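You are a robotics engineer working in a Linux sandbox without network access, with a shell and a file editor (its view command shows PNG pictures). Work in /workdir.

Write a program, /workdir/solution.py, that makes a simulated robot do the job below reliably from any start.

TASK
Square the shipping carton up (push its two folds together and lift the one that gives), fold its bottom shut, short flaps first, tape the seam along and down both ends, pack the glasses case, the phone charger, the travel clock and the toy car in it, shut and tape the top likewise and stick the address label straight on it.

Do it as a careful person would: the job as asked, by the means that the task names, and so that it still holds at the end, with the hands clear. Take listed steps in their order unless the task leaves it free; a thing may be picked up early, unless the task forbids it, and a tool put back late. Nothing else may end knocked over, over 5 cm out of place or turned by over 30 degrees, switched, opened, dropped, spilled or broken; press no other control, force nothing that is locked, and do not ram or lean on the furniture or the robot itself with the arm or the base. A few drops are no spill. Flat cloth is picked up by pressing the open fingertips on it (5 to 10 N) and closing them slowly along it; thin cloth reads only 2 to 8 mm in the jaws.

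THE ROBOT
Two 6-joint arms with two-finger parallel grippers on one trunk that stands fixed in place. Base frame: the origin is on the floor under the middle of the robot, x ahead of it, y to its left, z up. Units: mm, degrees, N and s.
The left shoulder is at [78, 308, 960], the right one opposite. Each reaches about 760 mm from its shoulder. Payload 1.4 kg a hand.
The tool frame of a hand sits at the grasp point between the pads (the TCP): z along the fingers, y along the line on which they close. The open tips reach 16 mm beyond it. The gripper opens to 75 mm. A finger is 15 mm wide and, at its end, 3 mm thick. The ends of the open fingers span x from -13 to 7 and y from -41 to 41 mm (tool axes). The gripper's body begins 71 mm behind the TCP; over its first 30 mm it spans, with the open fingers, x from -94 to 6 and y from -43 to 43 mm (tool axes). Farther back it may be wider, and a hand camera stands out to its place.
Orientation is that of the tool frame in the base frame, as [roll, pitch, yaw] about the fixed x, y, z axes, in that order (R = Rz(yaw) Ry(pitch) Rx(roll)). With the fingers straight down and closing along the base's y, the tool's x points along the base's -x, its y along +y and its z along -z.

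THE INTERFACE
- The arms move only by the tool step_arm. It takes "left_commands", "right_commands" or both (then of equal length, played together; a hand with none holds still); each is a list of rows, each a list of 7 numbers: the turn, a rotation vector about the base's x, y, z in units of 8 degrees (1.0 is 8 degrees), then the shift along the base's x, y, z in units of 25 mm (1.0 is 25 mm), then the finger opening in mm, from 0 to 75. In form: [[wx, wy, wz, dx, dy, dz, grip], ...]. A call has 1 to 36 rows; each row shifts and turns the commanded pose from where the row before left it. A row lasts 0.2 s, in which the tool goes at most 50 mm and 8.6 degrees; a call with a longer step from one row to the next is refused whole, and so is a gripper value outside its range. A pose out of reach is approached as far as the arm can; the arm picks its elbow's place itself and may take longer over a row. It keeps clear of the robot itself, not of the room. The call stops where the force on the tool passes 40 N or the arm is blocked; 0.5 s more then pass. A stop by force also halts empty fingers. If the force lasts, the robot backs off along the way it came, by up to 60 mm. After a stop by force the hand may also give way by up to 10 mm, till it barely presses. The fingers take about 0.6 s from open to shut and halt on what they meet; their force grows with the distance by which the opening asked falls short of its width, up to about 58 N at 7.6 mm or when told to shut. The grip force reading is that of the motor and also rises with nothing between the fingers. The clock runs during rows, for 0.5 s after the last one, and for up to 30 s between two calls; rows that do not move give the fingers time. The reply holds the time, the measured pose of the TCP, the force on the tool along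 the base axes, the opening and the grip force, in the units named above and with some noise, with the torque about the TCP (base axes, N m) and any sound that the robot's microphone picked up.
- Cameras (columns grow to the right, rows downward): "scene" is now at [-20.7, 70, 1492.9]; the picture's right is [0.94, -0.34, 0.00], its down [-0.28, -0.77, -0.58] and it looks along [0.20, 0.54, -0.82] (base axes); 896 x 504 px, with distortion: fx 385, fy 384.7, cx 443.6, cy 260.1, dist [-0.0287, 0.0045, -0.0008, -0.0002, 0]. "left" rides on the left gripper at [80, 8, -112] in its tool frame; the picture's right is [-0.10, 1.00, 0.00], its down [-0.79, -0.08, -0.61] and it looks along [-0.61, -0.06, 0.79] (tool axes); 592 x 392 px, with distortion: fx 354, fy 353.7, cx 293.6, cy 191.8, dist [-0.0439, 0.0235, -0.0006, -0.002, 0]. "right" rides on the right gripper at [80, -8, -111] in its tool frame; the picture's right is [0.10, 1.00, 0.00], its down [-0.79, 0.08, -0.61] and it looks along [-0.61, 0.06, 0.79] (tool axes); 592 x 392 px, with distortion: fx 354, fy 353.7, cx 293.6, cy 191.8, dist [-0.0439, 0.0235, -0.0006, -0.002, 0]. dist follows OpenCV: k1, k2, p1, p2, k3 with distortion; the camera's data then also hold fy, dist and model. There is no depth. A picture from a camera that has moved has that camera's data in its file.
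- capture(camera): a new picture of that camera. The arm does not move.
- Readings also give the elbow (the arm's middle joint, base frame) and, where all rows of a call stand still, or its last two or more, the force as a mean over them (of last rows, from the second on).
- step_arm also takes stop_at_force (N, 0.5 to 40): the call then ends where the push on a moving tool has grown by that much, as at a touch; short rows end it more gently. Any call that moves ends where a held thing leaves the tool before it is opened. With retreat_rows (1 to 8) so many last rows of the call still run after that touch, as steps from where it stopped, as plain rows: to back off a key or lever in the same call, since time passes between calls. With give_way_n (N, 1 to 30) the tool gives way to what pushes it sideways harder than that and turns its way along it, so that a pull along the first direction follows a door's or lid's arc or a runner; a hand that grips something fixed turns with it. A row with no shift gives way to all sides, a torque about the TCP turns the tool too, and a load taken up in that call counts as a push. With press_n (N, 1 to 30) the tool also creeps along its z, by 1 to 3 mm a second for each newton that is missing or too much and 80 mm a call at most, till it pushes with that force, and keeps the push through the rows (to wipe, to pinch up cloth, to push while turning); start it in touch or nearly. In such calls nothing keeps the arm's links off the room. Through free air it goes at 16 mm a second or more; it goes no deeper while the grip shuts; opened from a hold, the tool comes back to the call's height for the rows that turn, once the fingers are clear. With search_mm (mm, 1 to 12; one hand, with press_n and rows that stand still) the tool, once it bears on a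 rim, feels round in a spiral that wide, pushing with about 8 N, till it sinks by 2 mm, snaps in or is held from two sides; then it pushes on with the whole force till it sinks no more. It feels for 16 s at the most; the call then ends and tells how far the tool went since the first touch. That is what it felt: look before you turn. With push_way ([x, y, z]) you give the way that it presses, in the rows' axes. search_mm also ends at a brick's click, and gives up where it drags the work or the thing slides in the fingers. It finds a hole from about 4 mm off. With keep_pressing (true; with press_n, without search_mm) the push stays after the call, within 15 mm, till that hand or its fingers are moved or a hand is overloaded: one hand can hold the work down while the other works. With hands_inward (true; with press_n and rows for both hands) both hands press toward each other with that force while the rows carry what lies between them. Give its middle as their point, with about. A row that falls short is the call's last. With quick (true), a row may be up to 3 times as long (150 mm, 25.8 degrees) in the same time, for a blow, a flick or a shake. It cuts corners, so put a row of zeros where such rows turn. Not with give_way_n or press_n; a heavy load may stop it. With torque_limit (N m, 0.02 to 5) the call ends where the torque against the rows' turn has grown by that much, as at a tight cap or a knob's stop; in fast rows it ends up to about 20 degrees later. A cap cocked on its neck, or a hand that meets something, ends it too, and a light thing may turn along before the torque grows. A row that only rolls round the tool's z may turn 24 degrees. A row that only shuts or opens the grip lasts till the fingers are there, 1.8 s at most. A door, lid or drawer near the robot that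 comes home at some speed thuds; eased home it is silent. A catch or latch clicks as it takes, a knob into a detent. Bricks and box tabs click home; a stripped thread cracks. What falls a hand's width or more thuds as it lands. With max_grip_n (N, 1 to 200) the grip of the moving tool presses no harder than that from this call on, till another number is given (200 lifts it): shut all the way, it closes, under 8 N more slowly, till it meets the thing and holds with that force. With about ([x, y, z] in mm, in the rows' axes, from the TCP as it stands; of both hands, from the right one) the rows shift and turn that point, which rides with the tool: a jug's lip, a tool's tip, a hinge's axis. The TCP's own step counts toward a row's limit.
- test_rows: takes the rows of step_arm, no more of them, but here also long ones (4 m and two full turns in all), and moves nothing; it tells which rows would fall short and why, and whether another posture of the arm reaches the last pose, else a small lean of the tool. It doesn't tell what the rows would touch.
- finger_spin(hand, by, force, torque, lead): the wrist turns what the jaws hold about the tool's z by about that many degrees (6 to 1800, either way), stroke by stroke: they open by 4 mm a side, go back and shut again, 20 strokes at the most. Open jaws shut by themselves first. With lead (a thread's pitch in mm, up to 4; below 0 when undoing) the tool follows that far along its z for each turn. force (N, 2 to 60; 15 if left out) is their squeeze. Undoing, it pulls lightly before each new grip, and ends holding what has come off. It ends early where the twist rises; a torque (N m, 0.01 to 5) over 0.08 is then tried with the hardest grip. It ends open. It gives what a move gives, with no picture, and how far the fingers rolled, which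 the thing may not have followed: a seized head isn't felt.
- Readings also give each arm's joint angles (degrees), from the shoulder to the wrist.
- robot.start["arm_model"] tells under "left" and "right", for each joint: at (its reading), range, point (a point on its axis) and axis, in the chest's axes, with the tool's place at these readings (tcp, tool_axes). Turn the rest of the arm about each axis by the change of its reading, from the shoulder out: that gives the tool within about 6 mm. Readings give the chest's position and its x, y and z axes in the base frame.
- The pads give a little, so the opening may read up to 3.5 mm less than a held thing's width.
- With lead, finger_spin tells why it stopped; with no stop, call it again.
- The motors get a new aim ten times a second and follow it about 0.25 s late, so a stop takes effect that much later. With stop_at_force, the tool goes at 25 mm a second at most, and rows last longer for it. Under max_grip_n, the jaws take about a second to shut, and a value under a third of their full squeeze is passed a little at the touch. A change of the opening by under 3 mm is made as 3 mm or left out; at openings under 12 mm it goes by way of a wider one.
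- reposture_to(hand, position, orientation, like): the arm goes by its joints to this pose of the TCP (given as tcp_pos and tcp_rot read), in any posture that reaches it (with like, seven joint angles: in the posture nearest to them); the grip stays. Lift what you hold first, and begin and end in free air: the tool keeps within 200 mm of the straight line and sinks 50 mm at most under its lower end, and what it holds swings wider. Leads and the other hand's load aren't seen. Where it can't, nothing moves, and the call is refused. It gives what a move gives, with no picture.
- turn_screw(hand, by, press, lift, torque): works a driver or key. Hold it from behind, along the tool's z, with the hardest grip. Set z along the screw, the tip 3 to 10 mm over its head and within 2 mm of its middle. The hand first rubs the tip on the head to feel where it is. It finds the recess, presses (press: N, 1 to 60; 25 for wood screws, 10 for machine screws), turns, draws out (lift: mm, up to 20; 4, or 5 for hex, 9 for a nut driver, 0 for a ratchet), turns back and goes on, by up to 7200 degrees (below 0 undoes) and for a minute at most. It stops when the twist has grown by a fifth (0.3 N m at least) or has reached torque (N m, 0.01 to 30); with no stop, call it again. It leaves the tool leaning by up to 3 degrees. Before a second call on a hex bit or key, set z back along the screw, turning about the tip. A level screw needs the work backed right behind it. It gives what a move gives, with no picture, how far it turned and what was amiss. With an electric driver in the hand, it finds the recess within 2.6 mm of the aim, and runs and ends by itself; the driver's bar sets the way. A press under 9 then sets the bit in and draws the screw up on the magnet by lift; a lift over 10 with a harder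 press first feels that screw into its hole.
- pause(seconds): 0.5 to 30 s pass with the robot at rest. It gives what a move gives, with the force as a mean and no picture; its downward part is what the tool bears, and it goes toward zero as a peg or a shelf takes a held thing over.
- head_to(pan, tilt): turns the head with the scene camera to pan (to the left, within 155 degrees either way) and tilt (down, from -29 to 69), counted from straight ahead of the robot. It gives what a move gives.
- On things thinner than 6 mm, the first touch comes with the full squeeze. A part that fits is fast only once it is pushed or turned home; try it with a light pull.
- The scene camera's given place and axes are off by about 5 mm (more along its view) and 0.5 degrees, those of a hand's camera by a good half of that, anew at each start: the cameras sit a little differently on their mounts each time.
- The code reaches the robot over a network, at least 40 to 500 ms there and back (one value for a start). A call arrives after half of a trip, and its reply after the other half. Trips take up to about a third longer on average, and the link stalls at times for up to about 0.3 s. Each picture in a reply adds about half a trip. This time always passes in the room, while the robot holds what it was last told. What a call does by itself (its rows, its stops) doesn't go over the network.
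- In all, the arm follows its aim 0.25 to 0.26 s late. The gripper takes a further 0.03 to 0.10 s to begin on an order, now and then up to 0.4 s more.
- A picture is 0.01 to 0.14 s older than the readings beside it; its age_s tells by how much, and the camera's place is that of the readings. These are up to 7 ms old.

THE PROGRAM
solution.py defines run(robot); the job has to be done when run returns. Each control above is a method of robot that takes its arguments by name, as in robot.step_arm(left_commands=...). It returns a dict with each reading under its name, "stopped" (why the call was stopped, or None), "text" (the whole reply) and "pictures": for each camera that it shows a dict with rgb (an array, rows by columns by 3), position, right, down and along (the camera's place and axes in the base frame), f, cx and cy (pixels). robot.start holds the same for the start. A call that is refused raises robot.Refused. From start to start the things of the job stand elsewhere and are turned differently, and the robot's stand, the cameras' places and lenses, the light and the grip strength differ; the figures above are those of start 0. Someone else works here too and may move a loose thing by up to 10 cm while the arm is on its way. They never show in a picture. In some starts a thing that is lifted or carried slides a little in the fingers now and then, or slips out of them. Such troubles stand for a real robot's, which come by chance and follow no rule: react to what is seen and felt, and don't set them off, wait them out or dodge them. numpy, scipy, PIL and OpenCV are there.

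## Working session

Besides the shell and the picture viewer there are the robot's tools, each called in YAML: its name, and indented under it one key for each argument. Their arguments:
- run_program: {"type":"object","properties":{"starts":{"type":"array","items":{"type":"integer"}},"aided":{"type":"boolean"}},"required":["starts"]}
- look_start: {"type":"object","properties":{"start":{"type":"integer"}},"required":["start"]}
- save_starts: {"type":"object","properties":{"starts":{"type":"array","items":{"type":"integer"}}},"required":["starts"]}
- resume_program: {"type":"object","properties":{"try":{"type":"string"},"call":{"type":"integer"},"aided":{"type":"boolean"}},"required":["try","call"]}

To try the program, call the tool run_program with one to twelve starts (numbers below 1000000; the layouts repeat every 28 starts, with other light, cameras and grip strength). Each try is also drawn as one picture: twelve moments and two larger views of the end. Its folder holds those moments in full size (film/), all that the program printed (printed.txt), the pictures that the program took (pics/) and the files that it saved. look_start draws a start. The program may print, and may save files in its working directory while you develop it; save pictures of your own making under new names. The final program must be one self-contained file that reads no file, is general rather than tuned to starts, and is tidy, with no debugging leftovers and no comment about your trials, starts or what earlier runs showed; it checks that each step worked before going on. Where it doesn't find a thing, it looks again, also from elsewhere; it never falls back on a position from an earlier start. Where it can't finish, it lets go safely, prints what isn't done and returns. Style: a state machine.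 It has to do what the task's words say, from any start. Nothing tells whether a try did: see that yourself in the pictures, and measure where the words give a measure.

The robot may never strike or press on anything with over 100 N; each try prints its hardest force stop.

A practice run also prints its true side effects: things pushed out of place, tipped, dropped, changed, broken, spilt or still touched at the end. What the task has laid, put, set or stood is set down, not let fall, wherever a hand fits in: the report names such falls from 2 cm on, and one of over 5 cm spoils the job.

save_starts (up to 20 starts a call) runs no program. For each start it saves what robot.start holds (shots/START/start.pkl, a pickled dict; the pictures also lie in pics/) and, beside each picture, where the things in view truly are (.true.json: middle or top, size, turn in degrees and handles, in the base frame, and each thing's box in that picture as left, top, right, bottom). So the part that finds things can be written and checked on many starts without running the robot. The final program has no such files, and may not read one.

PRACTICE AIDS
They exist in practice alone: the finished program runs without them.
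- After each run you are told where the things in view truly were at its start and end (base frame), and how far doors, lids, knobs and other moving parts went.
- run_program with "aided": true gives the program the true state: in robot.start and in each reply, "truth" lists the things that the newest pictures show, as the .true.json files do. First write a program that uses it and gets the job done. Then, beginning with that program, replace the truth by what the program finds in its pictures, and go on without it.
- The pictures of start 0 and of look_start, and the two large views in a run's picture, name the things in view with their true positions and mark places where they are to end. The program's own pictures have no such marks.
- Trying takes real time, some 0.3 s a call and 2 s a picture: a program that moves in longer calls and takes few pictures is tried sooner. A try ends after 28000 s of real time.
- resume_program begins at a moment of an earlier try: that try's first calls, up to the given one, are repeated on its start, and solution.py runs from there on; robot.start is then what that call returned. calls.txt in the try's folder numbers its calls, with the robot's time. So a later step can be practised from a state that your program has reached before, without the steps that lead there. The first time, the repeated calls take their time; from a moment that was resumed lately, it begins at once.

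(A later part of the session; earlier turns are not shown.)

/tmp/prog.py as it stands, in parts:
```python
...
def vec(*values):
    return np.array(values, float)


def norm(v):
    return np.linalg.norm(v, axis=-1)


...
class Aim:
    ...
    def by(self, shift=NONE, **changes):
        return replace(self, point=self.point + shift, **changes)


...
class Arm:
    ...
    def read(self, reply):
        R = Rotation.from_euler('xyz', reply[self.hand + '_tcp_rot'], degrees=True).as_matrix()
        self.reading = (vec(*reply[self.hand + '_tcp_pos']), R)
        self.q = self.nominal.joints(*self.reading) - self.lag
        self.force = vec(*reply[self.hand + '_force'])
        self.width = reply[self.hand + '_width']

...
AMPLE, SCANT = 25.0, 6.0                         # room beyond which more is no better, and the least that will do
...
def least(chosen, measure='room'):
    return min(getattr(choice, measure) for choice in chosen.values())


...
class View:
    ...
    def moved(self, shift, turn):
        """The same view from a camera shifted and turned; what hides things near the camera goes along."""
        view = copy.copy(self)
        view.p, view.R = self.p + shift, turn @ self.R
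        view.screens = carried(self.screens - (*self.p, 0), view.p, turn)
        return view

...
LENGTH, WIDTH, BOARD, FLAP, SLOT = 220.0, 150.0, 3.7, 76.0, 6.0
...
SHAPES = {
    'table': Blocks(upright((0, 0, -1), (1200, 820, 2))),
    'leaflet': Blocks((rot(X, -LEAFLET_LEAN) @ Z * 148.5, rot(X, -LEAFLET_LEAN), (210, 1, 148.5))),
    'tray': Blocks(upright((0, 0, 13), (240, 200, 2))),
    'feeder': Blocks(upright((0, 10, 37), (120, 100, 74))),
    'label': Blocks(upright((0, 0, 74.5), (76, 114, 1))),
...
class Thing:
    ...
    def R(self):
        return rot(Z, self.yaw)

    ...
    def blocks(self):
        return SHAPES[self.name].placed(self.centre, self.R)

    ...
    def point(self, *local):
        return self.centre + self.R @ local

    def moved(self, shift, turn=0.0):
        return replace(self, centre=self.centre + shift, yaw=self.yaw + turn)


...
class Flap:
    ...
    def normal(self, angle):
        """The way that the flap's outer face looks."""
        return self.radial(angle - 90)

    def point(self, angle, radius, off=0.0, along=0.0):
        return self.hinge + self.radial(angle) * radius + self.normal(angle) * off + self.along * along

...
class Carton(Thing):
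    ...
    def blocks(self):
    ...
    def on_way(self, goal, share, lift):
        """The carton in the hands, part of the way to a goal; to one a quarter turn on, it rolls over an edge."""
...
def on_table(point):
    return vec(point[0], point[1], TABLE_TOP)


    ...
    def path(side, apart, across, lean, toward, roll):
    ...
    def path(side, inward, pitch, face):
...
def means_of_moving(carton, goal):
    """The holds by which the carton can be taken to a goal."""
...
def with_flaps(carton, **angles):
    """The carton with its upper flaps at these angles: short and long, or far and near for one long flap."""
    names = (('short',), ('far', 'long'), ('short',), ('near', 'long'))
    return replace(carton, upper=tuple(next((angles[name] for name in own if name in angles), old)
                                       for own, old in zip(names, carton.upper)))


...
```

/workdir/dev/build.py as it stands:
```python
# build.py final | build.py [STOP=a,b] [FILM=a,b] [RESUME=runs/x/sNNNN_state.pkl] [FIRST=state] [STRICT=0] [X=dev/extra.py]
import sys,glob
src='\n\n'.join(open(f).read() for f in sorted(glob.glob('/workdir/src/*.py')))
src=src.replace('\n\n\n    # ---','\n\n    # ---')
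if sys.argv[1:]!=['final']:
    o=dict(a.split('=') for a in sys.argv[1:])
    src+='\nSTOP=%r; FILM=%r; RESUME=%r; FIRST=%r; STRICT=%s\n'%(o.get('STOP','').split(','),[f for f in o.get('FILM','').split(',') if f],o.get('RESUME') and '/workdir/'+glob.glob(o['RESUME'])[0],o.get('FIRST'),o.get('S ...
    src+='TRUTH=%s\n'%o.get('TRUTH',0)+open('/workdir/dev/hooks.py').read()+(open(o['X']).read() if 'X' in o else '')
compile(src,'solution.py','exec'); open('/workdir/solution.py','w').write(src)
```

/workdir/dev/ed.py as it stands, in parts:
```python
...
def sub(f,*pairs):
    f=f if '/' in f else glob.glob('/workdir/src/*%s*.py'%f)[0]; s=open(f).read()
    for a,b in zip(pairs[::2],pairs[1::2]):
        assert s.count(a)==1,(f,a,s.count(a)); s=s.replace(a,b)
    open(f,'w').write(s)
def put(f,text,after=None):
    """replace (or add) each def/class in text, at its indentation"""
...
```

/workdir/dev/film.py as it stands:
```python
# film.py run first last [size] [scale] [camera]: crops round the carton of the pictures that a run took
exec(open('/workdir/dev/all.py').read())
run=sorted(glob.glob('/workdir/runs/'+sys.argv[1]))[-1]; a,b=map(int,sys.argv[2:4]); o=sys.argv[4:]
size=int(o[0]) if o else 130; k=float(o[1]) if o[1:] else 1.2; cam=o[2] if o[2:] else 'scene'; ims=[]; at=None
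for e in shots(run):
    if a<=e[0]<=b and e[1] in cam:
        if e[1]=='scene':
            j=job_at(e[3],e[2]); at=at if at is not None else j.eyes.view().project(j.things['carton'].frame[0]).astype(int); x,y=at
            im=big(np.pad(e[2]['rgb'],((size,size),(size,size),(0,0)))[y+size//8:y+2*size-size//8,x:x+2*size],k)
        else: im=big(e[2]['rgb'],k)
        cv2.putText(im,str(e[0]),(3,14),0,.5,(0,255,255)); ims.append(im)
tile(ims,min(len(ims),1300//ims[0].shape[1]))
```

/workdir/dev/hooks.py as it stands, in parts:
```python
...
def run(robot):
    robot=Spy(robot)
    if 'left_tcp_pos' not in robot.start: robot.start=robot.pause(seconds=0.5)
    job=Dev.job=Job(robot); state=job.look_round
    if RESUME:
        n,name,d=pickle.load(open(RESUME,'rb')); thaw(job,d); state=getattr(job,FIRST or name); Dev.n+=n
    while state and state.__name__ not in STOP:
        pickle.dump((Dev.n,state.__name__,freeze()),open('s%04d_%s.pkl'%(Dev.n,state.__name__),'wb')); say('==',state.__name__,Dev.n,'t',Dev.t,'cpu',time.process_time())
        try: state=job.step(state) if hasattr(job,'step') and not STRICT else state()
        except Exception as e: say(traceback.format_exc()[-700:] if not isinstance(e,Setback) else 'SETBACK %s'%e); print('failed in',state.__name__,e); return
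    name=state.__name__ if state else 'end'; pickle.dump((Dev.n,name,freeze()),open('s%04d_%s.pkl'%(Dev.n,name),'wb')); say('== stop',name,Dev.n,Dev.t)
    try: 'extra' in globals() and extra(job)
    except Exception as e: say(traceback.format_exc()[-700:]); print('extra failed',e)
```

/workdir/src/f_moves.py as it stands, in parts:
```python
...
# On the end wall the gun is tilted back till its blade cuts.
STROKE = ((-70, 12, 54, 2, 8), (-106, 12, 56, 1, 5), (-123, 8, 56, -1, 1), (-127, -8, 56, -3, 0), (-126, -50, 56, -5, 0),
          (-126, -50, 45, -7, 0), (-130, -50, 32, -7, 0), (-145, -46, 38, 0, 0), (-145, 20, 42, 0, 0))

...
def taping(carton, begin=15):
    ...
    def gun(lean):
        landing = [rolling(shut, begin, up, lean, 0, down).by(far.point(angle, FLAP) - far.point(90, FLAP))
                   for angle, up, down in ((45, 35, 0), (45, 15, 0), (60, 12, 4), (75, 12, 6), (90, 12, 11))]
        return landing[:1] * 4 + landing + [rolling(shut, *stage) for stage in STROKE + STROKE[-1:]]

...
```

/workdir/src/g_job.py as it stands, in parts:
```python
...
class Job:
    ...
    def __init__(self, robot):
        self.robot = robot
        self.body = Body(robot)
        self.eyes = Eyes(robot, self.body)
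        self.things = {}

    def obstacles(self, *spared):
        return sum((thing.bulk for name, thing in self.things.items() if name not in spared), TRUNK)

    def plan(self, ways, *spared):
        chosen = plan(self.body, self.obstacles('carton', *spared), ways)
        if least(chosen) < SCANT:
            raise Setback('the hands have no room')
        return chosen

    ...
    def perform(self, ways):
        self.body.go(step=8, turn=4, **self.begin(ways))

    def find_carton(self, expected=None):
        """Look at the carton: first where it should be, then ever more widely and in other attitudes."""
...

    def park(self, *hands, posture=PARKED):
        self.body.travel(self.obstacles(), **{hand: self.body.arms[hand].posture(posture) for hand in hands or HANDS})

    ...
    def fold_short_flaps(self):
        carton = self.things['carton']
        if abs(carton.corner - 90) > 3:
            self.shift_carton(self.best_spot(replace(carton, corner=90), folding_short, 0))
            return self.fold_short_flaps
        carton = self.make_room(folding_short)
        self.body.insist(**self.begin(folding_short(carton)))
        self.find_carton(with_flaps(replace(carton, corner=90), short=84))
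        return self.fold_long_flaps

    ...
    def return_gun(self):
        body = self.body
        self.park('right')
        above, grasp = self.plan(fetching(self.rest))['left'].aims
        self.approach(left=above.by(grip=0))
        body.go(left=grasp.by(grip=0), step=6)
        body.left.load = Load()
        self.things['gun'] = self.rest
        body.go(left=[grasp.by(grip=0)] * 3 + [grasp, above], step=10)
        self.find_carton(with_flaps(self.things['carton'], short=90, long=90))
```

resume_program:
  try: "062_start27"
  call: 162
  aided: true

```text
start 27: the program ran to its end; ended at 481 s after 124 calls; force stops 0; side effects: none; picture: runs/065_start27/film.png
truly, at the start (base frame, mm): shipping carton middle [448.0, 25.0, 742.0], turned -88.0 degrees; glasses case middle [306.0, -433.0, 762.0], turned 170.0 degrees; shipping carton inside top [404.0, 24.0, 818.0], turned -88.0 degrees; phone charger middle [401.0, -361.0, 758.0], turned 164.0 degrees; travel clock middle [328.0, -342.0, 772.0], turned 173.0 degrees; toy car middle [252.0, -325.0, 763.0], turned 171.0 degrees; address label middle [514.0, -417.0, 815.0], turned -96.0 degrees; lost property tray middle [316.0, -388.0, 747.0], turned 168.0 degrees; shipping carton left bottom flap middle [362.0, 58.0, 748.0], turned to 0.0 degrees (shut 90.0, open 0.0); shipping carton front bottom flap middle [359.0, 22.0, 742.0], turned to 0.0 degrees (shut 90.0, open 0.0); shipping carton back bottom flap middle [364.0, -127.0, 751.0], turned to 0.0 degrees (shut 90.0, open 0.0); shipping carton right bottom flap middle [369.0, -162.0, 744.0], turned to -0.0 degrees (shut 90.0, open 0.0); shipping carton left wall middle [447.0, 60.0, 748.0], turned to 2.0 degrees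 (shut 90.0, open 0.0); shipping carton right wall middle [453.0, -160.0, 744.0], turned to 2.0 degrees (shut 90.0, open 0.0); label feeder middle [540.0, -420.0, 777.0], turned -96.0 degrees; shipping carton back wall middle [452.0, -125.0, 751.0], turned to 178.0 degrees (shut 90.0, open 0.0)
truly, at the end (base frame, mm): shipping carton middle [334.0, -26.0, 866.0], turned -53.0 degrees; glasses case middle [306.0, -433.0, 762.0], turned 170.0 degrees; shipping carton inside top [395.0, 20.0, 911.0], turned -53.0 degrees; phone charger middle [401.0, -361.0, 758.0], turned 164.0 degrees; travel clock middle [328.0, -342.0, 772.0], turned 173.0 degrees; toy car middle [252.0, -325.0, 763.0], turned 171.0 degrees; address label middle [514.0, -417.0, 815.0], turned -96.0 degrees
truly, parts that move: shipping carton left bottom flap turns from 90 (shut) to 0 (open) degrees: 0 at the start, 0 to 90 on the way, 90 at the end; shipping carton front bottom flap turns from 90 (shut) to 0 (open) degrees: 0 at the start, -0.5 to 90.3 on the way, 90.3 at the end; shipping carton back bottom flap turns from 90 (shut) to 0 (open) degrees: 0 at the start, -0.5 to 90.3 on the way, 90.3 at the end; shipping carton right bottom flap turns from 90 (shut) to 0 (open) degrees: -0 at the start, -0 to 90 on the way, 90 at the end; shipping carton left wall turns from 90 (shut) to 0 (open) degrees: 2 at the start, 2 to 89.8 on the way, 88.9 at the end; shipping carton right wall turns from 90 (shut) to 0 (open) degrees: 2 at the start, 2 to 87.4 on the way, 87.4 at the end; shipping carton back wall turns from 90 (shut) to 0 (open) degrees: 178 at the start, 90.2 to 178 on the way, 91.1 at the end; shipping carton left top flap turns from 90 (shut) to 0 (open) degrees: 0 at the start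, 0 to 0 on the way, 0 at the end
```

```bash
cd /workdir && dev/L 27 230
```

```text
== fold_long_flaps 162 t 0 cpu 0.4
  plan l 25/25 [ 46 -15   0] r 25/24 [ 42 -16   0]
168 perf l 2,-2,4 p0 w75 r 0,3,6 p0 w74 lbf=84 rbf=83 rw=87 C=337,-23,866/-53/90
  seen 171 (394 18 -54.4) S c89 [87  0 84  0] -> (397 21 -53.1) S c89 [86  0 83  0] 0.76 err [-3. -1.  1.] -0.1 
  plan l 25/23 [ 22 -24 234] r 25/24 [ 32   7 117  -1   0]
175 insi l 0,0,1 p0 w0 r 0,1,1 p0 w0 lbf=84 rbf=83 C=337,-23,866/-53/90
177 insi l -2,-1,2 p2 w0 r 4,2,4 p2 w0 kbf=4 lbf=84 rbf=83 C=340,-21,866/-53/90
179 insi l -2,1,2 p5 w0 r 4,2,4 p3 w0 kbf=12 lbf=84 rbf=84 C=340,-21,866/-53/89
181 insi l 1,3,0 p6 w0 r 0,-1,2 p3 w0 kbf=15 lbf=84 rbf=84 C=337,-23,866/-53/88
183 insi l 2,5,-1 p7 w0 r -1,-1,1 p4 w0 kbf=24 lbf=84 rbf=84 C=335,-25,866/-53/88
185 insi l 6,8,-3 p8 w0 r -2,-2,1 p3 w0 kbf=33 ftf=5 lbf=85 rbf=85 C=334,-26,866/-53/90
187 insi l 0,5,-10 p9 w0 r -2,-2,0 p2 w0 kbf=59 ftf=5 lbf=88 rbf=88 C=334,-26,866/-53/90
189 insi l 5,8,-3 p7 w0 r -2,-1,0 p1 w0 kbf=69 ftf=4 lbf=88 rbf=88 C=334,-25,866/-53/90
191 insi l 6,9,-3 p8 w0 r -2,-2,-1 p0 w0 ftf=4 C=334,-25,866/-53/90
193 insi l 6,9,-3 p8 w0 r -2,-2,-1 p0 w0 ftf=4 C=334,-25,866/-53/90
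195 insi l 6,8,-2 p7 w0 r -2,-2,-1 p0 w0 ftf=4 C=334,-25,866/-53/90
197 insi l 0,0,0 p0 w0 r 2,1,3 p0 w0 kbf=50 lbf=86 rbf=87 C=331,-28,866/-53/90
199 insi l -1,1,-1 p0 w0 r 2,2,3 p0 w0 kbf=50 lbf=86 rbf=87 C=331,-28,866/-53/90
201 insi l 0,0,-1 p0 w0 r 2,1,3 p0 w0 kbf=50 lbf=86 rbf=87 C=331,-28,866/-53/90
203 insi l 0,0,-1 p0 w0 r 2,1,3 p0 w0 kbf=50 lbf=86 rbf=87 C=331,-28,866/-53/90
205 insi l 1,0,1 p2 w0 r 6,4,6 p2 w0 kbf=50 fbf=4 lbf=86 rbf=87 C=337,-23,867/-54/90
207 insi l -1,-1,1 p4 w0 r 4,2,5 p4 w0 kbf=50 fbf=13 lbf=86 rbf=87 C=336,-23,868/-54/90
209 insi l -1,-1,1 p4 w0 r 0,0,3 p4 w0 kbf=50 fbf=19 lbf=86 rbf=88 C=336,-22,868/-54/91
211 insi l -1,-1,1 p4 w0 r 0,0,1 p6 w0 kbf=50 fbf=30 lbf=86 rbf=88 C=336,-22,866/-54/90
213 insi l 0,-1,1 p3 w0 r 1,0,0 p6 w0 kbf=50 fbf=42 lbf=87 rbf=88 C=337,-22,866/-54/90
215 insi l 0,0,0 p2 w0 r 0,0,2 p6 w0 kbf=50 fbf=54 lbf=88 rbf=88 C=337,-22,866/-54/90
217 insi l 1,0,0 p1 w0 r 0,0,-1 p6 w0 kbf=50 fbf=70 lbf=89 rbf=88 C=336,-22,866/-54/90
219 insi l 0,0,0 p0 w0 r -3,-2,-7 p7 w0 kbf=50 ftf=4 C=333,-25,866/-54/90
221 insi l 0,0,0 p0 w0 r -2,-2,-7 p6 w0 kbf=50 ftf=4 C=333,-25,866/-54/90
223 insi l 0,0,0 p0 w0 r -2,-2,-7 p5 w0 kbf=50 ftf=4 C=333,-25,866/-54/90
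225 insi l 0,0,1 p0 w0 r 2,1,3 p0 w0 kbf=50 fbf=53 lbf=88 rbf=88 C=335,-24,866/-54/90
227 insi l 0,0,1 p0 w0 r 3,2,5 p0 w0 kbf=50 fbf=50 lbf=88 rbf=88 C=335,-24,866/-54/90
  seen 230 (397 21 -53.1) S c89 [86 46 83 46] -> (393 20 -53.8) S c89 [87 49 86 56] 0.87 err [-5. -1.  1.] 0.2 
== take_gun 230 t 391.9 cpu 25.1
  plan l 25/25 [ 0 60]
232 take l 0,0,0 p0 w60 kbf=50 fbf=50 lbf=88 rbf=88 C=335,-24,866/-54/90
233 set_ l 1,0,-1 p0 w22 kbf=50 fbf=50 lbf=88 rbf=88 C=335,-24,866/-54/90
234 take l 9,-2,6 p0 w22 kbf=50 fbf=50 lbf=88 rbf=88 C=335,-24,866/-54/90 G[ 0.  4. -1.]
== tape 234 t 403.1 cpu 25.4
  plan l 25/25 [48] r 25/23 [ 73  18  99 145]
241 tape r 5,1,1 p1 w0 kbf=50 fbf=50 lbf=88 rbf=88 C=335,-24,866/-54/90 G[-0.  0. -1.]
243 tape r 7,2,1 p3 w0 kbf=50 fbf=57 lbf=88 rbf=88 C=337,-23,866/-53/90 G[-0.  0. -1.]
245 tape r 7,1,-3 p6 w0 kbf=50 fbf=73 lbf=89 rbf=88 C=337,-23,866/-53/90 G[-0.  1. -1.]
247 tape r 2,-3,-6 p14 w0 kbf=50 ftf=4 C=333,-26,866/-53/90 G[-0.  0. -1.]
249 tape l 1,-1,2 p0 w22 kbf=50 ftf=4 C=333,-26,866/-53/90 G[0. 1. 0.]
252 tape l -11,0,-20 p4 w22 r 2,-3,-6 p14 w0 kbf=71 ftf=4 C=333,-26,866/-53/90 G[1. 2. 2.]
  >> 254 heard: rip
254 tape l -13,8,-25 p6 w22 r 2,-3,-6 p14 w0 ftf=4 C=333,-26,866/-53/90 G[2. 2. 3.]
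256 tape l -5,4,-10 p11 w22 r 2,-3,-6 p14 w0 ftf=4 C=333,-26,866/-53/90 G[3. 3. 5.]
  >> 258 heard: rip, rip, rip
258 tape l -4,8,-10 p8 w22 r 2,-3,-6 p14 w0 ftf=4 C=333,-26,866/-53/90 G[2. 3. 5.]
  >> 260 heard: rip
260 tape l -15,24,-32 p5 w22 r 2,-3,-6 p14 w0 ftf=4 C=334,-26,866/-53/90 G[1. 1. 2.]
262 tape l -3,2,-9 p1 w22 r 2,-3,-6 p14 w0 ftf=4 C=334,-26,866/-53/90 G[-1. -1.  1.]
264 tape l 6,-13,15 p3 w22 r 2,-3,-6 p14 w0 ftf=4 C=334,-26,866/-53/90 G[-0. -1.  1.]
266 tape l 20,-33,53 p5 w22 r 2,-3,-6 p14 w0 ftf=4 C=334,-26,866/-53/90 G[1. 1. 4.]
268 tape l 28,-56,58 p7 w22 r 2,-3,-6 p14 w0 ftf=4 C=334,-26,866/-53/90 G[1. 2. 1.]
270 tape l 43,-74,58 p7 w22 r 2,-3,-6 p14 w0 ftf=4 C=334,-26,866/-53/90 G[1. 2. 1.]
  >> 272 heard: rip
272 tape l 34,-27,50 p0 w22 r 2,-3,-6 p14 w0 ftf=4 C=334,-26,866/-53/90 G[2. 2. 4.]
274 tape l 3,5,-2 p0 w22 r 2,-3,-6 p14 w0 ftf=4 C=334,-26,866/-53/90 G[1. 1. 1.]
276 tape l 3,6,-2 p0 w22 r 4,0,2 p0 w0  C=334,-26,866/-53/90 G[1. 1. 1.]
== return_gun 277 t 457.0 cpu 26.4
  plan l 25/25 [ 0 60]
  >> 279 heard: snap
283 retu l 3,2,5 p0 w22  C=334,-26,866/-53/90 G[-0.  2. -1.]
284 retu l -3,3,-3 p0 w60  C=334,-26,866/-53/90
  seen 286 (393 20 -53.8) S c89 [90 90 90 90] -> (393 18 -54.3) S c89 [90 90 90 90] 0.81 err [-4.  0.  1.] -1.3 
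== stop end 286 480.1
```

```bash
cd /workdir && python3 dev/film.py 065_start27 249 286 130 1.2
```

```text
(no output)
```

View /tmp/m.png

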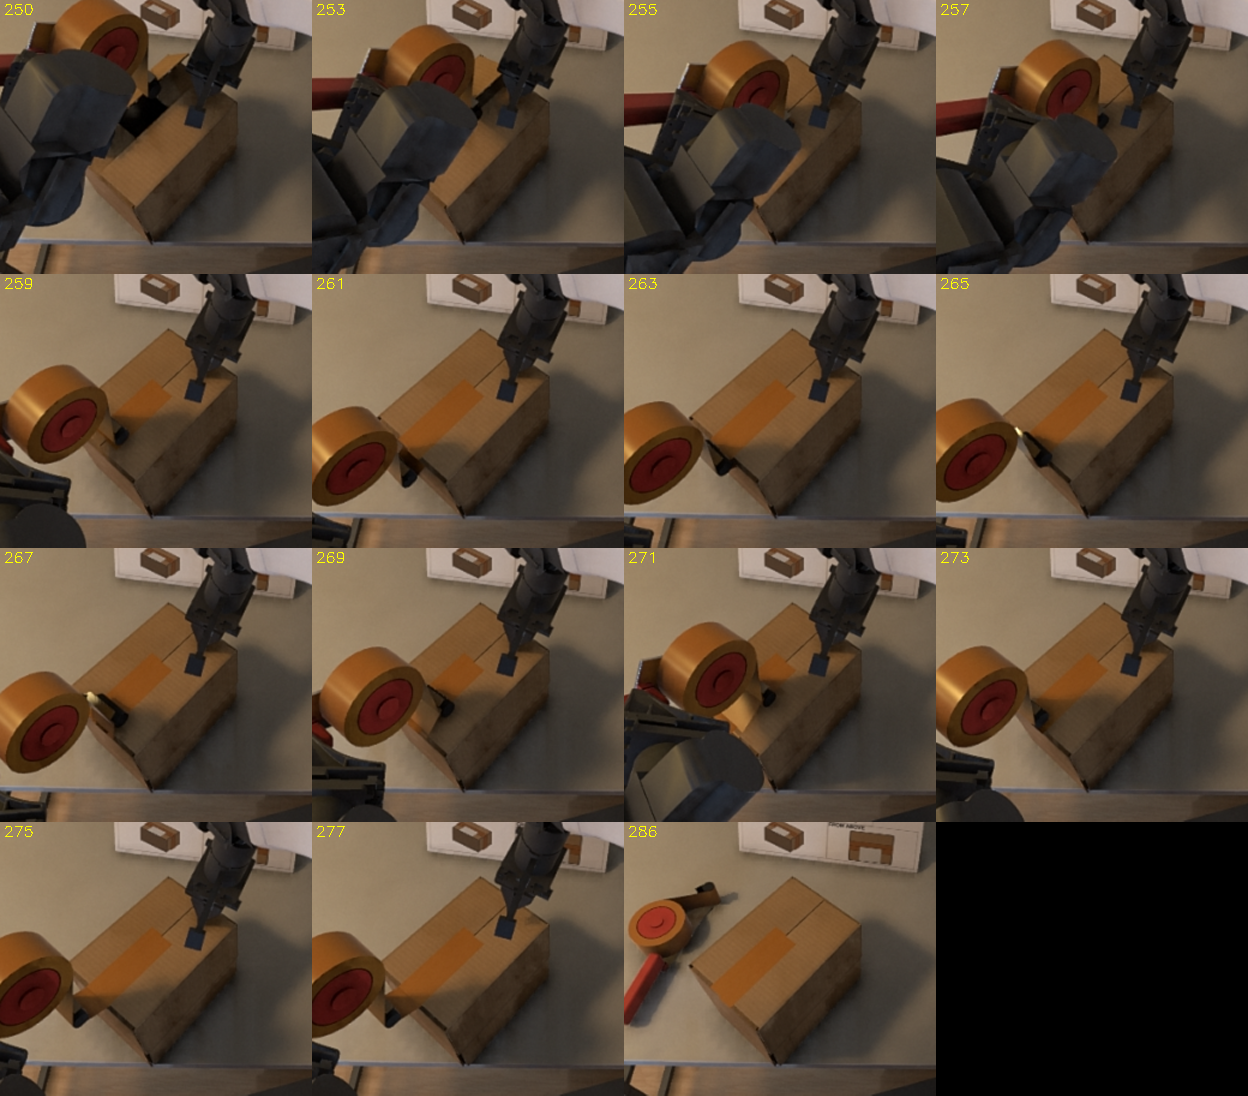

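```bash
cd /workdir && python3 - <<'E'
import sys; sys.path.insert(0,'dev')
from ed import *
sub('f_moves','''STROKE = ((-70, 12, 54, 2, 8), (-106, 12, 56, 1, 5), (-123, 8, 56, -1, 1), (-127, -8, 56, -3, 0), (-126, -50, 56, -5, 0),
          (-126, -50, 45, -7, 0), (-130, -50, 32, -7, 0), (-145, -46, 38, 0, 0), (-145, 20, 42, 0, 0))''',
'''STROKE = ((-88, 10, 56, 1.5, 8), (-100, 14, 56, 0, 0), (-132, 12, 56, 0, 0), (-132, -26, 56, 0, 0),
          (-122, -26, 56, -6, 0), (-122, -46, 56, -6, 1), (-124, -48, 45, -7, 0), (-128, -48, 32, -7, 0),
          (-145, -46, 38, 0, 0), (-145, 20, 42, 0, 0))''')
E
ls runs/065_start27; python3 dev/build.py RESUME='runs/065_start27/s0234*' FILM=tape
```

```text
calls.txt
film
film.png
log.txt
pics
printed.txt
s0162_fold_long_flaps.pkl
s0230_take_gun.pkl
s0234_tape.pkl
s0277_return_gun.pkl
s0286_end.pkl
shots.pkl
solution.py
```

resume_program:
  try: "065_start27"
  call: 234
  aided: true

```text
start 27: the program ran to its end; ended at 483 s after 54 calls; force stops 0; side effects: none; picture: runs/066_start27/film.png
truly, at the start (base frame, mm): shipping carton middle [448.0, 25.0, 742.0], turned -88.0 degrees; glasses case middle [306.0, -433.0, 762.0], turned 170.0 degrees; shipping carton inside top [404.0, 24.0, 818.0], turned -88.0 degrees; phone charger middle [401.0, -361.0, 758.0], turned 164.0 degrees; travel clock middle [328.0, -342.0, 772.0], turned 173.0 degrees; toy car middle [252.0, -325.0, 763.0], turned 171.0 degrees; address label middle [514.0, -417.0, 815.0], turned -96.0 degrees; lost property tray middle [316.0, -388.0, 747.0], turned 168.0 degrees; shipping carton left bottom flap middle [362.0, 58.0, 748.0], turned to 0.0 degrees (shut 90.0, open 0.0); shipping carton front bottom flap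 middle [359.0, 22.0, 742.0], turned to 0.0 degrees (shut 90.0, open 0.0); shipping carton back bottom flap middle [364.0, -127.0, 751.0], turned to 0.0 degrees (shut 90.0, open 0.0); shipping carton right bottom flap middle [369.0, -162.0, 744.0], turned to -0.0 degrees (shut 90.0, open 0.0); shipping carton left wall middle [447.0, 60.0, 748.0], turned to 2.0 degrees (shut 90.0, open 0.0); shipping carton right wall middle [453.0, -160.0, 744.0], turned to 2.0 degrees (shut 90.0, open 0.0); label feeder middle [540.0, -420.0, 777.0], turned -96.0 degrees; shipping carton back wall middle [452.0, -125.0, 751.0], turned to 178.0 degrees (shut 90.0, open 0.0)
truly, at the end (base frame, mm): shipping carton middle [330.0, -27.0, 866.0], turned -58.0 degrees; glasses case middle [306.0, -433.0, 762.0], turned 170.0 degrees; shipping carton inside top [395.0, 14.0, 911.0], turned -58.0 degrees; phone charger middle [401.0, -361.0, 758.0], turned 164.0 degrees; travel clock middle [328.0, -342.0, 772.0], turned 173.0 degrees; toy car middle [252.0, -325.0, 763.0], turned 171.0 degrees; address label middle [514.0, -417.0, 815.0], turned -96.0 degrees
truly, parts that move: shipping carton left bottom flap turns from 90 (shut) to 0 (open) degrees: 0 at the start, 0 to 90 on the way, 90 at the end; shipping carton front bottom flap turns from 90 (shut) to 0 (open) degrees: 0 at the start, -0.5 to 90.3 on the way, 90.3 at the end; shipping carton back bottom flap turns from 90 (shut) to 0 (open) degrees: 0 at the start, -0.5 to 90.3 on the way, 90.3 at the end; shipping carton right bottom flap turns from 90 (shut) to 0 (open) degrees: -0 at the start, -0 to 90 on the way, 90 at the end; shipping carton left wall turns from 90 (shut) to 0 (open) degrees: 2 at the start, 2 to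 89.1 on the way, 88.9 at the end; shipping carton right wall turns from 90 (shut) to 0 (open) degrees: 2 at the start, 2 to 89.8 on the way, 89.1 at the end; shipping carton back wall turns from 90 (shut) to 0 (open) degrees: 178 at the start, 90.2 to 178 on the way, 91.1 at the end; shipping carton left top flap turns from 90 (shut) to 0 (open) degrees: 0 at the start, 0 to 0 on the way, 0 at the end
```

```bash
cd /workdir && dev/L 27 230 | cut -c1-130; head -c 600 runs/066_start27/calls.txt
```

```text
== tape 234 t 0 cpu 0.4
  plan l 25/25 [48] r 25/23 [ 73  18  99 145]
240 tape r 4,2,3 p1 w0 kbf=50 fbf=50 lbf=88 rbf=88 C=335,-24,866/-54/90 G[-0.  1. -0.]
242 tape r 6,1,2 p3 w0 kbf=50 fbf=57 lbf=88 rbf=88 C=336,-24,866/-54/90 G[-0.  1. -0.]
244 tape r 7,1,-2 p6 w0 kbf=50 fbf=73 lbf=89 rbf=88 C=336,-24,866/-54/90 G[-0.  1. -0.]
246 tape r 2,-3,-6 p14 w0 kbf=50 ftf=5 C=331,-27,866/-54/90 G[-0. -0. -0.]
248 tape l -1,0,8 p0 w22 kbf=50 ftf=5 C=332,-27,866/-54/90 G[0. 0. 0.]
253 tape l -14,1,-18 p4 w22 r 2,-3,-6 p14 w0 kbf=69 ftf=5 C=332,-27,866/-54/90 G[2. 2. 1.]
255 tape l -16,9,-25 p6 w22 r 2,-3,-6 p14 w0 ftf=5 C=332,-27,866/-54/90 G[2. 2. 3.]
  >> 257 heard: rip
257 tape l -8,5,-10 p11 w22 r 2,-3,-6 p14 w0 ftf=5 C=332,-27,866/-54/90 G[3. 4. 5.]
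  >> 259 heard: rip, rip, rip
259 tape l -6,7,-10 p8 w22 r 2,-3,-6 p14 w0 ftf=5 C=332,-27,866/-54/90 G[1. 3. 7.]
261 tape l 1,3,1 p0 w22 r 2,-3,-6 p14 w0 ftf=5 C=332,-27,866/-54/90 G[-0.  0.  1.]
263 tape l 1,5,-1 p0 w22 r 2,-3,-6 p14 w0 ftf=5 C=332,-27,866/-54/90 G[-1. -0.  1.]
265 tape l 0,3,3 p0 w22 r 2,-3,-6 p14 w0 ftf=5 C=332,-27,866/-54/90 G[-1. -2.  1.]
  >> 267 heard: rip
267 tape l 5,2,12 p6 w22 r 3,-3,-6 p14 w0 ftf=5 C=334,-26,866/-55/90 G[-0. -0. -2.]
  >> 269 heard: rip
269 tape l 4,2,6 p6 w22 r 3,-3,-6 p14 w0 ftf=5 C=334,-26,866/-55/90 G[ 0. -1. -3.]
271 tape l 8,-3,8 p7 w22 r 4,-4,-6 p14 w0 ftf=4 C=335,-26,866/-55/90 G[ 0.  1. -3.]
  >> 273 heard: snap
273 tape l 11,-3,10 p7 w22 r 5,-5,-6 p14 w0 ftf=4 C=337,-25,866/-56/90 G[ 0.  3. -2.]
275 tape l 1,2,3 p0 w22 r 5,-4,-6 p14 w0 ftf=4 C=337,-25,866/-56/90 G[1. 1. 0.]
277 tape l -2,3,0 p0 w22 r 5,-4,-6 p14 w0 ftf=4 C=337,-25,866/-56/90 G[-0.  1. -0.]
279 tape l -2,3,0 p0 w22 r 4,-1,1 p0 w0  C=330,-27,866/-58/90 G[ 1.  1. -0.]
== return_gun 280 t 460.7 cpu 1.4
  plan l 25/25 [ 0 60]
285 retu l 1,1,2 p0 w22  C=330,-27,866/-58/90 G[ 0.  1. -1.]
286 retu l -7,2,-7 p0 w60  C=330,-27,866/-58/90
  seen 288 (393 20 -53.8) S c89 [90 90 90 90] -> (391 13 -58.6) S c89 [90 90 90 90] 0.89 err [-6.  2.  1.] -0.6 
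== stop end 288 482.9
1 1.2 s head_to
2 4.8 s step_arm
3 5.1 s capture
4 9.6 s capture
5 14.6 s step_arm
6 14.8 s capture
7 17.1 s step_arm
8 17.4 s capture
9 19.6 s step_arm
10 19.9 s capture
11 21.7 s step_arm
12 21.9 s capture
13 25.4 s step_arm
14 25.7 s capture
15 28.1 s step_arm
16 28.4 s capture
17 32.5 s step_arm
18 32.7 s capture
19 35.8 s step_arm
20 36.0 s capture
21 38.7 s step_arm
22 38.9 s capture
23 40.8 s step_arm
24 41.0 s capture
25 45.5 s step_arm
26 50.2 s step_arm
27 50.4 s capture
28 53.3 s step_arm
29 53.6 s capture
30 55.9 s step_arm
31 56.1 s capture
32 59.8 s step_arm
33 60.0 s capture
34 
```

```bash
cd /workdir; cat src/d_sight.py
```

```text
# ---------------------------------------------------------------- sight

class View:
    """A picture, its camera's place, and the parts of the robot that hide some of it."""

    def __init__(self, picture, screens):
        self.light = np.log(cv2.GaussianBlur(np.asarray(picture['rgb'], np.float32), (0, 0), 0.7) + 8)
        self.p = vec(*picture['position'])
        self.R = axes(vec(*picture['along']), vec(*picture['right']))
        self.K = np.array([[picture['f'], 0, picture['cx']], [0, picture.get('fy', picture['f']), picture['cy']],
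                           [0, 0, 1]], float)
        self.distortion = vec(*picture.get('dist', [0] * 5))
        self.screens = screens[norm(screens[:, :3] - self.p) > 75]

    def moved(self, shift, turn):
        """The same view from a camera shifted and turned; what hides things near the camera goes along."""
        view = copy.copy(self)
        view.p, view.R = self.p + shift, turn @ self.R
        view.screens = carried(self.screens - (*self.p, 0), view.p, turn)
        return view

    def project(self, points):
        local = (points - self.p) @ self.R
        depth = np.maximum(local[..., 2], 1)
        x, y = local[..., 0] / depth, local[..., 1] / depth
        square = np.minimum(x * x + y * y, 3)
        k1, k2, p1, p2, k3 = self.distortion
        scale = 1 + square * (k1 + square * (k2 + square * k3)) + 2 * np.clip(p1 * y + p2 * x, -0.1, 0.1)
        return np.stack([self.K[0, 0] * (x * scale + p2 * square) + self.K[0, 2],
                         self.K[1, 1] * (y * scale + p1 * square) + self.K[1, 2]], axis=-1)

    def shows(self, points, margin=0.03):
        """Which points are in the picture and not behind the robot."""
        pixels, distance = self.project(points), norm(points - self.p)
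        centres = self.screens[:, :3] - self.p
        along = np.clip(unit(points - self.p) @ centres.T, 0, distance[..., None])
        aside = dot(centres, centres) - 2 * along * (unit(points - self.p) @ centres.T) + along ** 2
        hidden = (aside < (self.screens[:, 3] + margin * norm(centres)) ** 2).any(axis=-1)
        return ~hidden & (pixels > 3).all(axis=-1) & (pixels < vec(*self.light.shape[1::-1]) - 4).all(axis=-1)

    def hidden(self):
        """A mask of the pixels that the robot may hide."""
        mask = np.zeros(self.light.shape[:2], np.uint8)
        for *centre, radius in self.screens:
            ring = axes(centre - self.p, Y)[:, :2] @ [cos(np.arange(0, 360, 30)), sin(np.arange(0, 360, 30))]
            cv2.fillPoly(mask, [self.project(centre + ring.T * (radius + 14)).astype(np.int32)], 1)
        return mask > 0


def sample(image, pixels):
    """An image's values at these pixels, with its channels last."""
    flat = pixels.reshape(-1, pixels.shape[-2], 2).astype(np.float32)
    parts = [cv2.remap(image, flat[k:k + 30000], None, cv2.INTER_LINEAR, borderMode=cv2.BORDER_REPLICATE)
             for k in range(0, len(flat), 30000)]
    return np.concatenate(parts).reshape(pixels.shape[:-1] + (-1,))


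def contrast(inside, outside):
    """With one channel, how much higher the inside is; with more, how much it differs."""
    step = inside - outside
    return step[..., 0] if step.shape[-1] == 1 else norm(step)


class Outline:
    """Points on those edges of some blocks that a view shows against something farther off."""

    def __init__(self, view, blocks, spacing, covers=Blocks()):
        index, local, along = blocks.edge_points(spacing)
        points = blocks.world(index, local)
        rays, distance = unit(points - view.p), norm(points - view.p)
        aside = unit(cross(rays, blocks.world(index, local + along) - points))
        one, other = (blocks.depths(view.p, unit(rays + sign * aside / distance[:, None])) - distance
                      for sign in (0.3, -0.3))
        keep = (np.minimum(one, other) > -4) & (np.minimum(one, other) < 12) & (np.maximum(one, other) > 25)
        keep &= covers.depths(view.p, rays) > distance - 2
        self.index, self.local, self.along = index[keep], local[keep], along[keep]
        self.outward = (aside * np.sign(one - other)[:, None])[keep]

    def points(self, blocks):
        return blocks.world(self.index, self.local)

    def normals(self, view, blocks):
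        """The way out of the outline at each point, in the picture."""
        pixels = view.project(self.points(blocks))
        normals = unit(view.project(blocks.world(self.index, self.local + self.along)) - pixels)[:, ::-1] * (1, -1)
        return normals * np.sign(dot(view.project(self.points(blocks) + self.outward) - pixels, normals))[:, None]


def find_edges(cue, pixels, normals, reach):
    """How far along each normal the clearest edge of the cue lies, and how clear it is."""
    steps = np.arange(-reach - 1.5, reach + 1.6, 0.5)
    profile = sample(cue, pixels[:, None] + normals[:, None] * steps[:, None])
    strength = contrast(profile[:, :-4], profile[:, 4:])
    steps = steps[2:-2]
    best = np.clip((strength * (1 - 0.5 * (steps / (reach + 1)) ** 2)).argmax(axis=1), 1, len(steps) - 2)
    before, peak, after = (strength[np.arange(len(best)), best + k] for k in (-1, 0, 1))
    between = np.clip(0.5 * (before - after) / np.minimum(before - 2 * peak + after, -1e-6), -1, 1)
    return steps[best] + 0.5 * between, peak


def fit_edges(model, cues, spread, reaches, spacing=6.0, covers=Blocks()):
    """The changes to a model that lay its outlines on the cues' edges, and each view's share of points that fit.

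    model(changes) gives a view and some blocks for each cue; spread is how large each change may well be.
    """
    changes = np.zeros(len(spread))
    for reach in reaches:
        scene = model(changes)
        outlines = [Outline(view, blocks, spacing, covers) for view, blocks in scene]
        found = []
        for (view, blocks), outline, cue in zip(scene, outlines, cues):
            points, normals = outline.points(blocks), outline.normals(view, blocks)
            found.append((normals, view.shows(points), *find_edges(cue, view.project(points), normals, reach)))
        normals, shown, offsets, strength = map(np.concatenate, zip(*found))
        places = [dot(normals, np.concatenate([view.project(outline.points(blocks))
                                               for (view, blocks), outline in zip(model(changes + nudge), outlines)]))
                  for nudge in np.vstack([0 * spread, np.diag(0.01 * spread)])]
        slopes = (places[1:] - places[0]).T / (0.01 * spread)
        step, noise = np.zeros(len(spread)), max(0.6, reach / 4)
        for _ in range(6):
            weights = shown * np.clip(2 * strength - 0.6, 0, 1) / (noise ** 2 + (offsets - slopes @ step) ** 2)
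            step = np.linalg.solve((slopes.T * weights) @ slopes + np.diag(spread ** -2.0),
                                   (slopes.T * weights) @ offsets - changes / spread ** 2)
        changes = changes + step
    return changes, [(shown & (abs(offsets) < 1.5) & (strength > 0.4)).sum() / max(shown.sum(), 0.25 * len(shown))
                     for _, shown, offsets, strength in found]


def scan(view, cue, thing, radius, yaws, stride=5.0):
    """The place within a radius, and the yaw among those given, at which a thing's outline shows best."""
    ticks = np.arange(-(radius // stride), radius // stride + 1) * stride
    shifts = np.stack(np.meshgrid(ticks, ticks, [0]), axis=-1).reshape(-1, 1, 3)
    open_view = 1 - view.hidden().astype(np.float32)
    best = (-np.inf, thing)
    for yaw in yaws:
        turned = thing.moved(NONE, yaw - thing.yaw)
        blocks = turned.blocks
        outline = Outline(view, blocks, max(7.0, blocks.half.max() / 8))
        points = outline.points(blocks)
        aside = outline.normals(view, blocks) * (1.2 + 0.6 * stride * view.K[0, 0] / norm(thing.centre - view.p))
        pixels = view.project(points + shifts)
        clear = np.clip(contrast(sample(cue, pixels - aside), sample(cue, pixels + aside)), -0.5, 1.3)
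        seen = sample(open_view, pixels)[..., 0]
        scores = dot(np.tanh(clear), seen) / np.maximum(seen.sum(axis=1), 0.75 * len(points))
        if scores.max() > best[0]:
            best = (scores.max(), turned.moved(shifts[scores.argmax(), 0]))
    return best


def evidence(view, cue, blocks):
    """The length of outline that shows where these blocks have it, less the length that does not."""
    outline = Outline(view, blocks, 8.0)
    points = outline.points(blocks)
    strength = find_edges(cue, view.project(points), outline.normals(view, blocks), 1)[1]
    return 8 * dot(np.tanh(strength) - 0.55, view.shows(points))


def blobs(view, cue, height, size, count=4):
    """The places at some height over the table where the cue stands out most over a patch of this size."""
    grid = np.stack(np.meshgrid(np.arange(-100, 1000, 5.0), np.arange(-900, 900, 5.0), [height]), axis=-1)[:, :, 0]
    pixels = view.project(grid)
    inside = (pixels > 0).all(axis=-1) & (pixels < view.light.shape[1::-1]).all(axis=-1)
    plan = sample(cue, pixels)[..., 0]
    plan = (cv2.GaussianBlur(plan, (0, 0), size / 20) - cv2.GaussianBlur(plan, (0, 0), size / 9)) * inside
    peaks = plan * (plan == cv2.dilate(plan, np.ones((9, 9))))
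    return grid.reshape(-1, 3)[np.argsort(-peaks, axis=None)[:count]]


class Eyes:
    """The three cameras, with the faults of their mounts."""

    def __init__(self, robot, body):
        self.robot, self.body = robot, body
        self.faults = {camera: np.zeros(6) for camera in ('scene', *HANDS)}

    def raw(self, camera):
        """A view placed as the robot reads it, with the posture of the arm that carries the camera."""
        picture = self.robot.capture(camera=camera)['pictures'][camera]
        arms = self.body.arms
        screens = [arm.nominal.balls(arm.q, arm.width) if hand == camera else arm.balls(arm.q)
                   for hand, arm in arms.items()]
        view = View(picture, np.vstack(screens))
        return (view, arms[camera].reading, arms[camera].q) if camera in arms else (view,)

    @staticmethod
    def corrected(faults, chain, view, reading=None, q=None):
        """A raw view, placed where its camera truly was."""
        shift, turn = NONE, np.eye(3)
        if reading:
            p, R = chain.pose(q)
            turn = R @ reading[1].T
            shift = p + turn @ (view.p - reading[0]) - view.p
        view = view.moved(shift, turn)
        view.p, view.R = view.p + view.R @ faults[:3], view.R @ from_rotvec(faults[3:])
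        return view

    def view(self, camera='scene'):
        chain = self.body.arms[camera].chain if camera in HANDS else None
        return self.corrected(self.faults[camera], chain, *self.raw(camera))

    def calibrate(self, shots, thing):
        """Find the faults of arms and cameras from raw views of one thing; tell where it is and how each view fits."""
        arm_spread = [1, 0.4, 0.4, 1.3, 1.8, 2.2, 4, 3, 3, 0.6, 0.5, 2.5, 2.5, 3, 0.25, 0.25, 0.2]
        spread = vec(*arm_spread, *arm_spread, 5, 5, 8, 0.5, 0.5, 0.5, 15, 15, 3)

        def unpack(changes):
            chains = {hand: Chain(hand, changes[k:k + 11]) for hand, k in zip(HANDS, (0, 17))}
            faults = {'left': changes[11:17], 'right': changes[28:34], 'scene': changes[34:40]}
            return chains, faults, thing.moved(vec(*changes[40:42], 0), changes[42])

        def model(changes):
            chains, faults, placed = unpack(changes)
            blocks = placed.blocks
            return [(self.corrected(faults[camera], chains.get(camera), *shot), blocks) for camera, shot in shots]

        cues = [brownness(shot[0]) for _, shot in shots]
        changes, shares = fit_edges(model, cues, spread, (50, 35, 20, 10, 5, 3, 3), spacing=8)
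        chains, self.faults, placed = unpack(changes)
        for hand, arm in self.body.arms.items():
            q = arm.joints(arm.aim)
            arm.chain = chains[hand]
            arm.aim = arm.posture(q)
        return placed, shares


# Cues: images in which a thing stands out from its surroundings by about 1.

def brownness(view):
    return (view.light[..., 0] - view.light[..., 2]) / 0.3


def red_tint(view):
    tint = view.light[..., 0] - view.light[..., 1]
    return tint - np.median(tint)


def redness(view):
    return np.clip(red_tint(view) - 0.25, 0, 0.5) / 0.35


def leather(view):
    tint = cv2.GaussianBlur(red_tint(view), (0, 0), 1)
    near_red = cv2.dilate((tint > 0.6).astype(np.float32), np.ones((7, 7)))
    return np.clip(tint, 0, 0.3) / 0.2 * (1 - near_red)


def tealness(view):
    return np.clip(-red_tint(view), 0, 0.5) / 0.3


def whiteness(view):
    return view.light.min(axis=2) / 0.25


def darkness(view):
    return -view.light[..., 0] / 0.6


def colour(view):
    return view.light / 0.25


def cardboard(view):
    return np.dstack([1.4 * brownness(view), view.light[..., 1] / 0.4])
```

```bash
cd /workdir && python3 - <<'E'
import sys; sys.path.insert(0,'dev')
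from ed import *
sub('dev/build.py',"src+='TRUTH=%s\\n'%o.get('TRUTH',0)","src+='SET=%r\\n'%o.get('SET','')")
sub('dev/hooks.py',"Dev.n+=n\n","Dev.n+=n; exec(SET)\n")
put('e_things','''
    def end_for_end(self):
        """The same standing carton, with its sides counted from the other end."""
        upper, lower = (angles[2:] + angles[:2] for angles in (self.upper, self.lower))
        return replace(self, yaw=self.yaw + (180 if self.yaw < -50 else -180), upper=upper, lower=lower)
''','with_flap')
put('g_job','''
    def gap_round(self, carton):
        """How far the carton keeps from other things, and its walls from hanging over the table's edge."""
        table, balls = self.things['table'], carton.blocks.balls(40)
        on_top = ((balls[:, :3] - table.centre) @ table.R[:, 1]).min() + SHAPES['table'].half[0, 1] + 45
        return min(self.obstacles('carton').gaps(balls).min(), on_top + FLAP * carton.lying)

    def best_spot(self, carton, ways_at):
        """Where the carton leaves the hands most room for a step; it stays where it is if that will do."""
        obstacles, rng = self.obstacles('carton'), np.random.default_rng(0)

        def merit(spot, to_beat):
            room = min(self.gap_round(spot), AMPLE)
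            effort = norm(spot.centre - carton.centre) / 60 + abs(spot.yaw - carton.yaw) / 25 + 4 * (spot is not carton)
            if room > 0 and room - effort > to_beat:
                return min(room, least(plan(self.body, obstacles, ways_at(spot), (1, 0.3)), 'merit')) - effort
            return -1e3

        best = (merit(carton, -1e3), carton)
        for spread in [None] * 400 + list(np.geomspace(40, 6, 40)):
            if spread:
                spot = best[1].moved(vec(*rng.normal(0, spread, 2), 0), rng.normal(0, spread / 3))
            else:
                spot = replace(carton, centre=on_table(rng.uniform((340, -200), (600, 280))), yaw=rng.uniform(-140, 0))
            best = max(best, (merit(spot, best[0]), spot), key=lambda pair: pair[0])
        return best[1]

    def shift_carton(self, goal):
        """Take the carton to a goal, or as far toward it as one hold allows."""
        carton, rng = self.things['carton'], np.random.default_rng(0)
        turn = np.clip(goal.yaw - carton.yaw, -100, 100)
        for share in np.linspace(1, 0.25, 16):
            aside = vec(*rng.normal(0, 60 * (1 - share), 2), 0)
            stop = replace(carton, corner=goal.corner).moved((goal.centre - carton.centre) * share + aside, turn * share)
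            gaps = [self.gap_round(carton.on_way(stop, part, 0)) for part in np.linspace(0, 1, 9)]
            ways = means_of_moving(carton, stop)
            if min(gaps) >= min(gaps[0] - 2, SCANT) and ways and self.room(ways) >= SCANT:
                self.perform(ways)
                return self.find_carton(stop)
        return carton

    def make_room(self, ways_at):
        """Shift the carton, if need be, to where the hands have room for a step; tell where it is then."""
        goal = None
        for enough in (11, 10, 10, 9, 8, 7, SCANT):
            carton = self.things['carton']
            if self.room(ways_at(carton)) >= enough:
                break
            goal = goal or self.best_spot(carton, ways_at)
            if goal is carton or self.shift_carton(goal) is carton:
                break
        return self.things['carton']

    def turn_round(self):
        self.things['carton'] = self.things['carton'].end_for_end()
        return self.take_gun
''','plan')
put('g_job','''
    def room(self, ways):
        return least(plan(self.body, self.obstacles('carton'), ways))
''','obstacles')
sub('g_job',"folding_short, 0))","folding_short))","        self.things = {}\n","        self.things = {}\n        self.strips = 0\n",
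"        self.find_carton(with_flaps(self.things['carton'], short=90, long=90))\n","""        self.find_carton(with_flaps(self.things['carton'], short=90, long=90))
        self.strips += 1
        return self.turn_round if self.strips % 2 else self.tip_over

    def pack(self):
        return None
""")
sub('f_moves',"by(far.point(angle, FLAP) - far.point(90, FLAP))","by(far.point(max(angle, carton.upper[1]), FLAP) - far.point(90, FLAP))")
E
python3 - <<'E'
s=open('/workdir/src/g_job.py').read()
a=s.index("    def turn_round"); b=s.index("    def park")
t=s[a:b]; s=s[:a]+s[b:]
s=s.replace("    def pack(self)",t+"    def pack(self)"); open('/workdir/src/g_job.py','w').write(s)
E
python3 dev/build.py && (timeout 550 python3 dev/mock.py 27 & timeout 550 python3 dev/mock.py 8; wait)
```

```text
8 |su 17 |to 21 |fsf 21 |flf >(450 128 -42) 7 25 |tg 25 |t 25 |rg 25 |tr |tg >(450 128 -42) 21 >(450 128 -42) 25 25 |t 25 |rg 25 |to >(437 45 -89) 25 25 |to 14 |p sim 432 cpu 54
  NOWAY [ -5. -30.  80.  50.  90.   0.] 137@38 [24. 49. 76. 55. 90. 24.] -17@19 [ -5. -30.  80.  50.  90.  -0.] [ -5. -30.  80.  50.  90.  -0.]
  NOWAY [ -5. -30.  80.  50.  90.   0.] 137@38 [24. 49. 76. 55. 90. 24.] -17@19 [ -5. -30.  80.  50.  90.  -0.] [ -5. -30.  80.  50.  90.  -0.]
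27 |su >(497 -64 -93) 25 17 |to >(506 13 -37) 23 25 |fsf >(491 -5 -75) 25 22 |flf >(416 -4 -51) 25 25 |tg 25 |t 25 |rg 25 |tr |tg >(437 -11 -47) 25 >(437 -11 -47) 25 25 |t 25 |rg 25 |to >(434 -7 -88) 25 25 |to >(490 43 -54) 25 SETBACK the arm has no free way ['tip_over', 'make_room', '_s', 'shift_carton', 'perform', 'begin', 'approach', 'travel', 'travel'] sim 449 cpu 126
```

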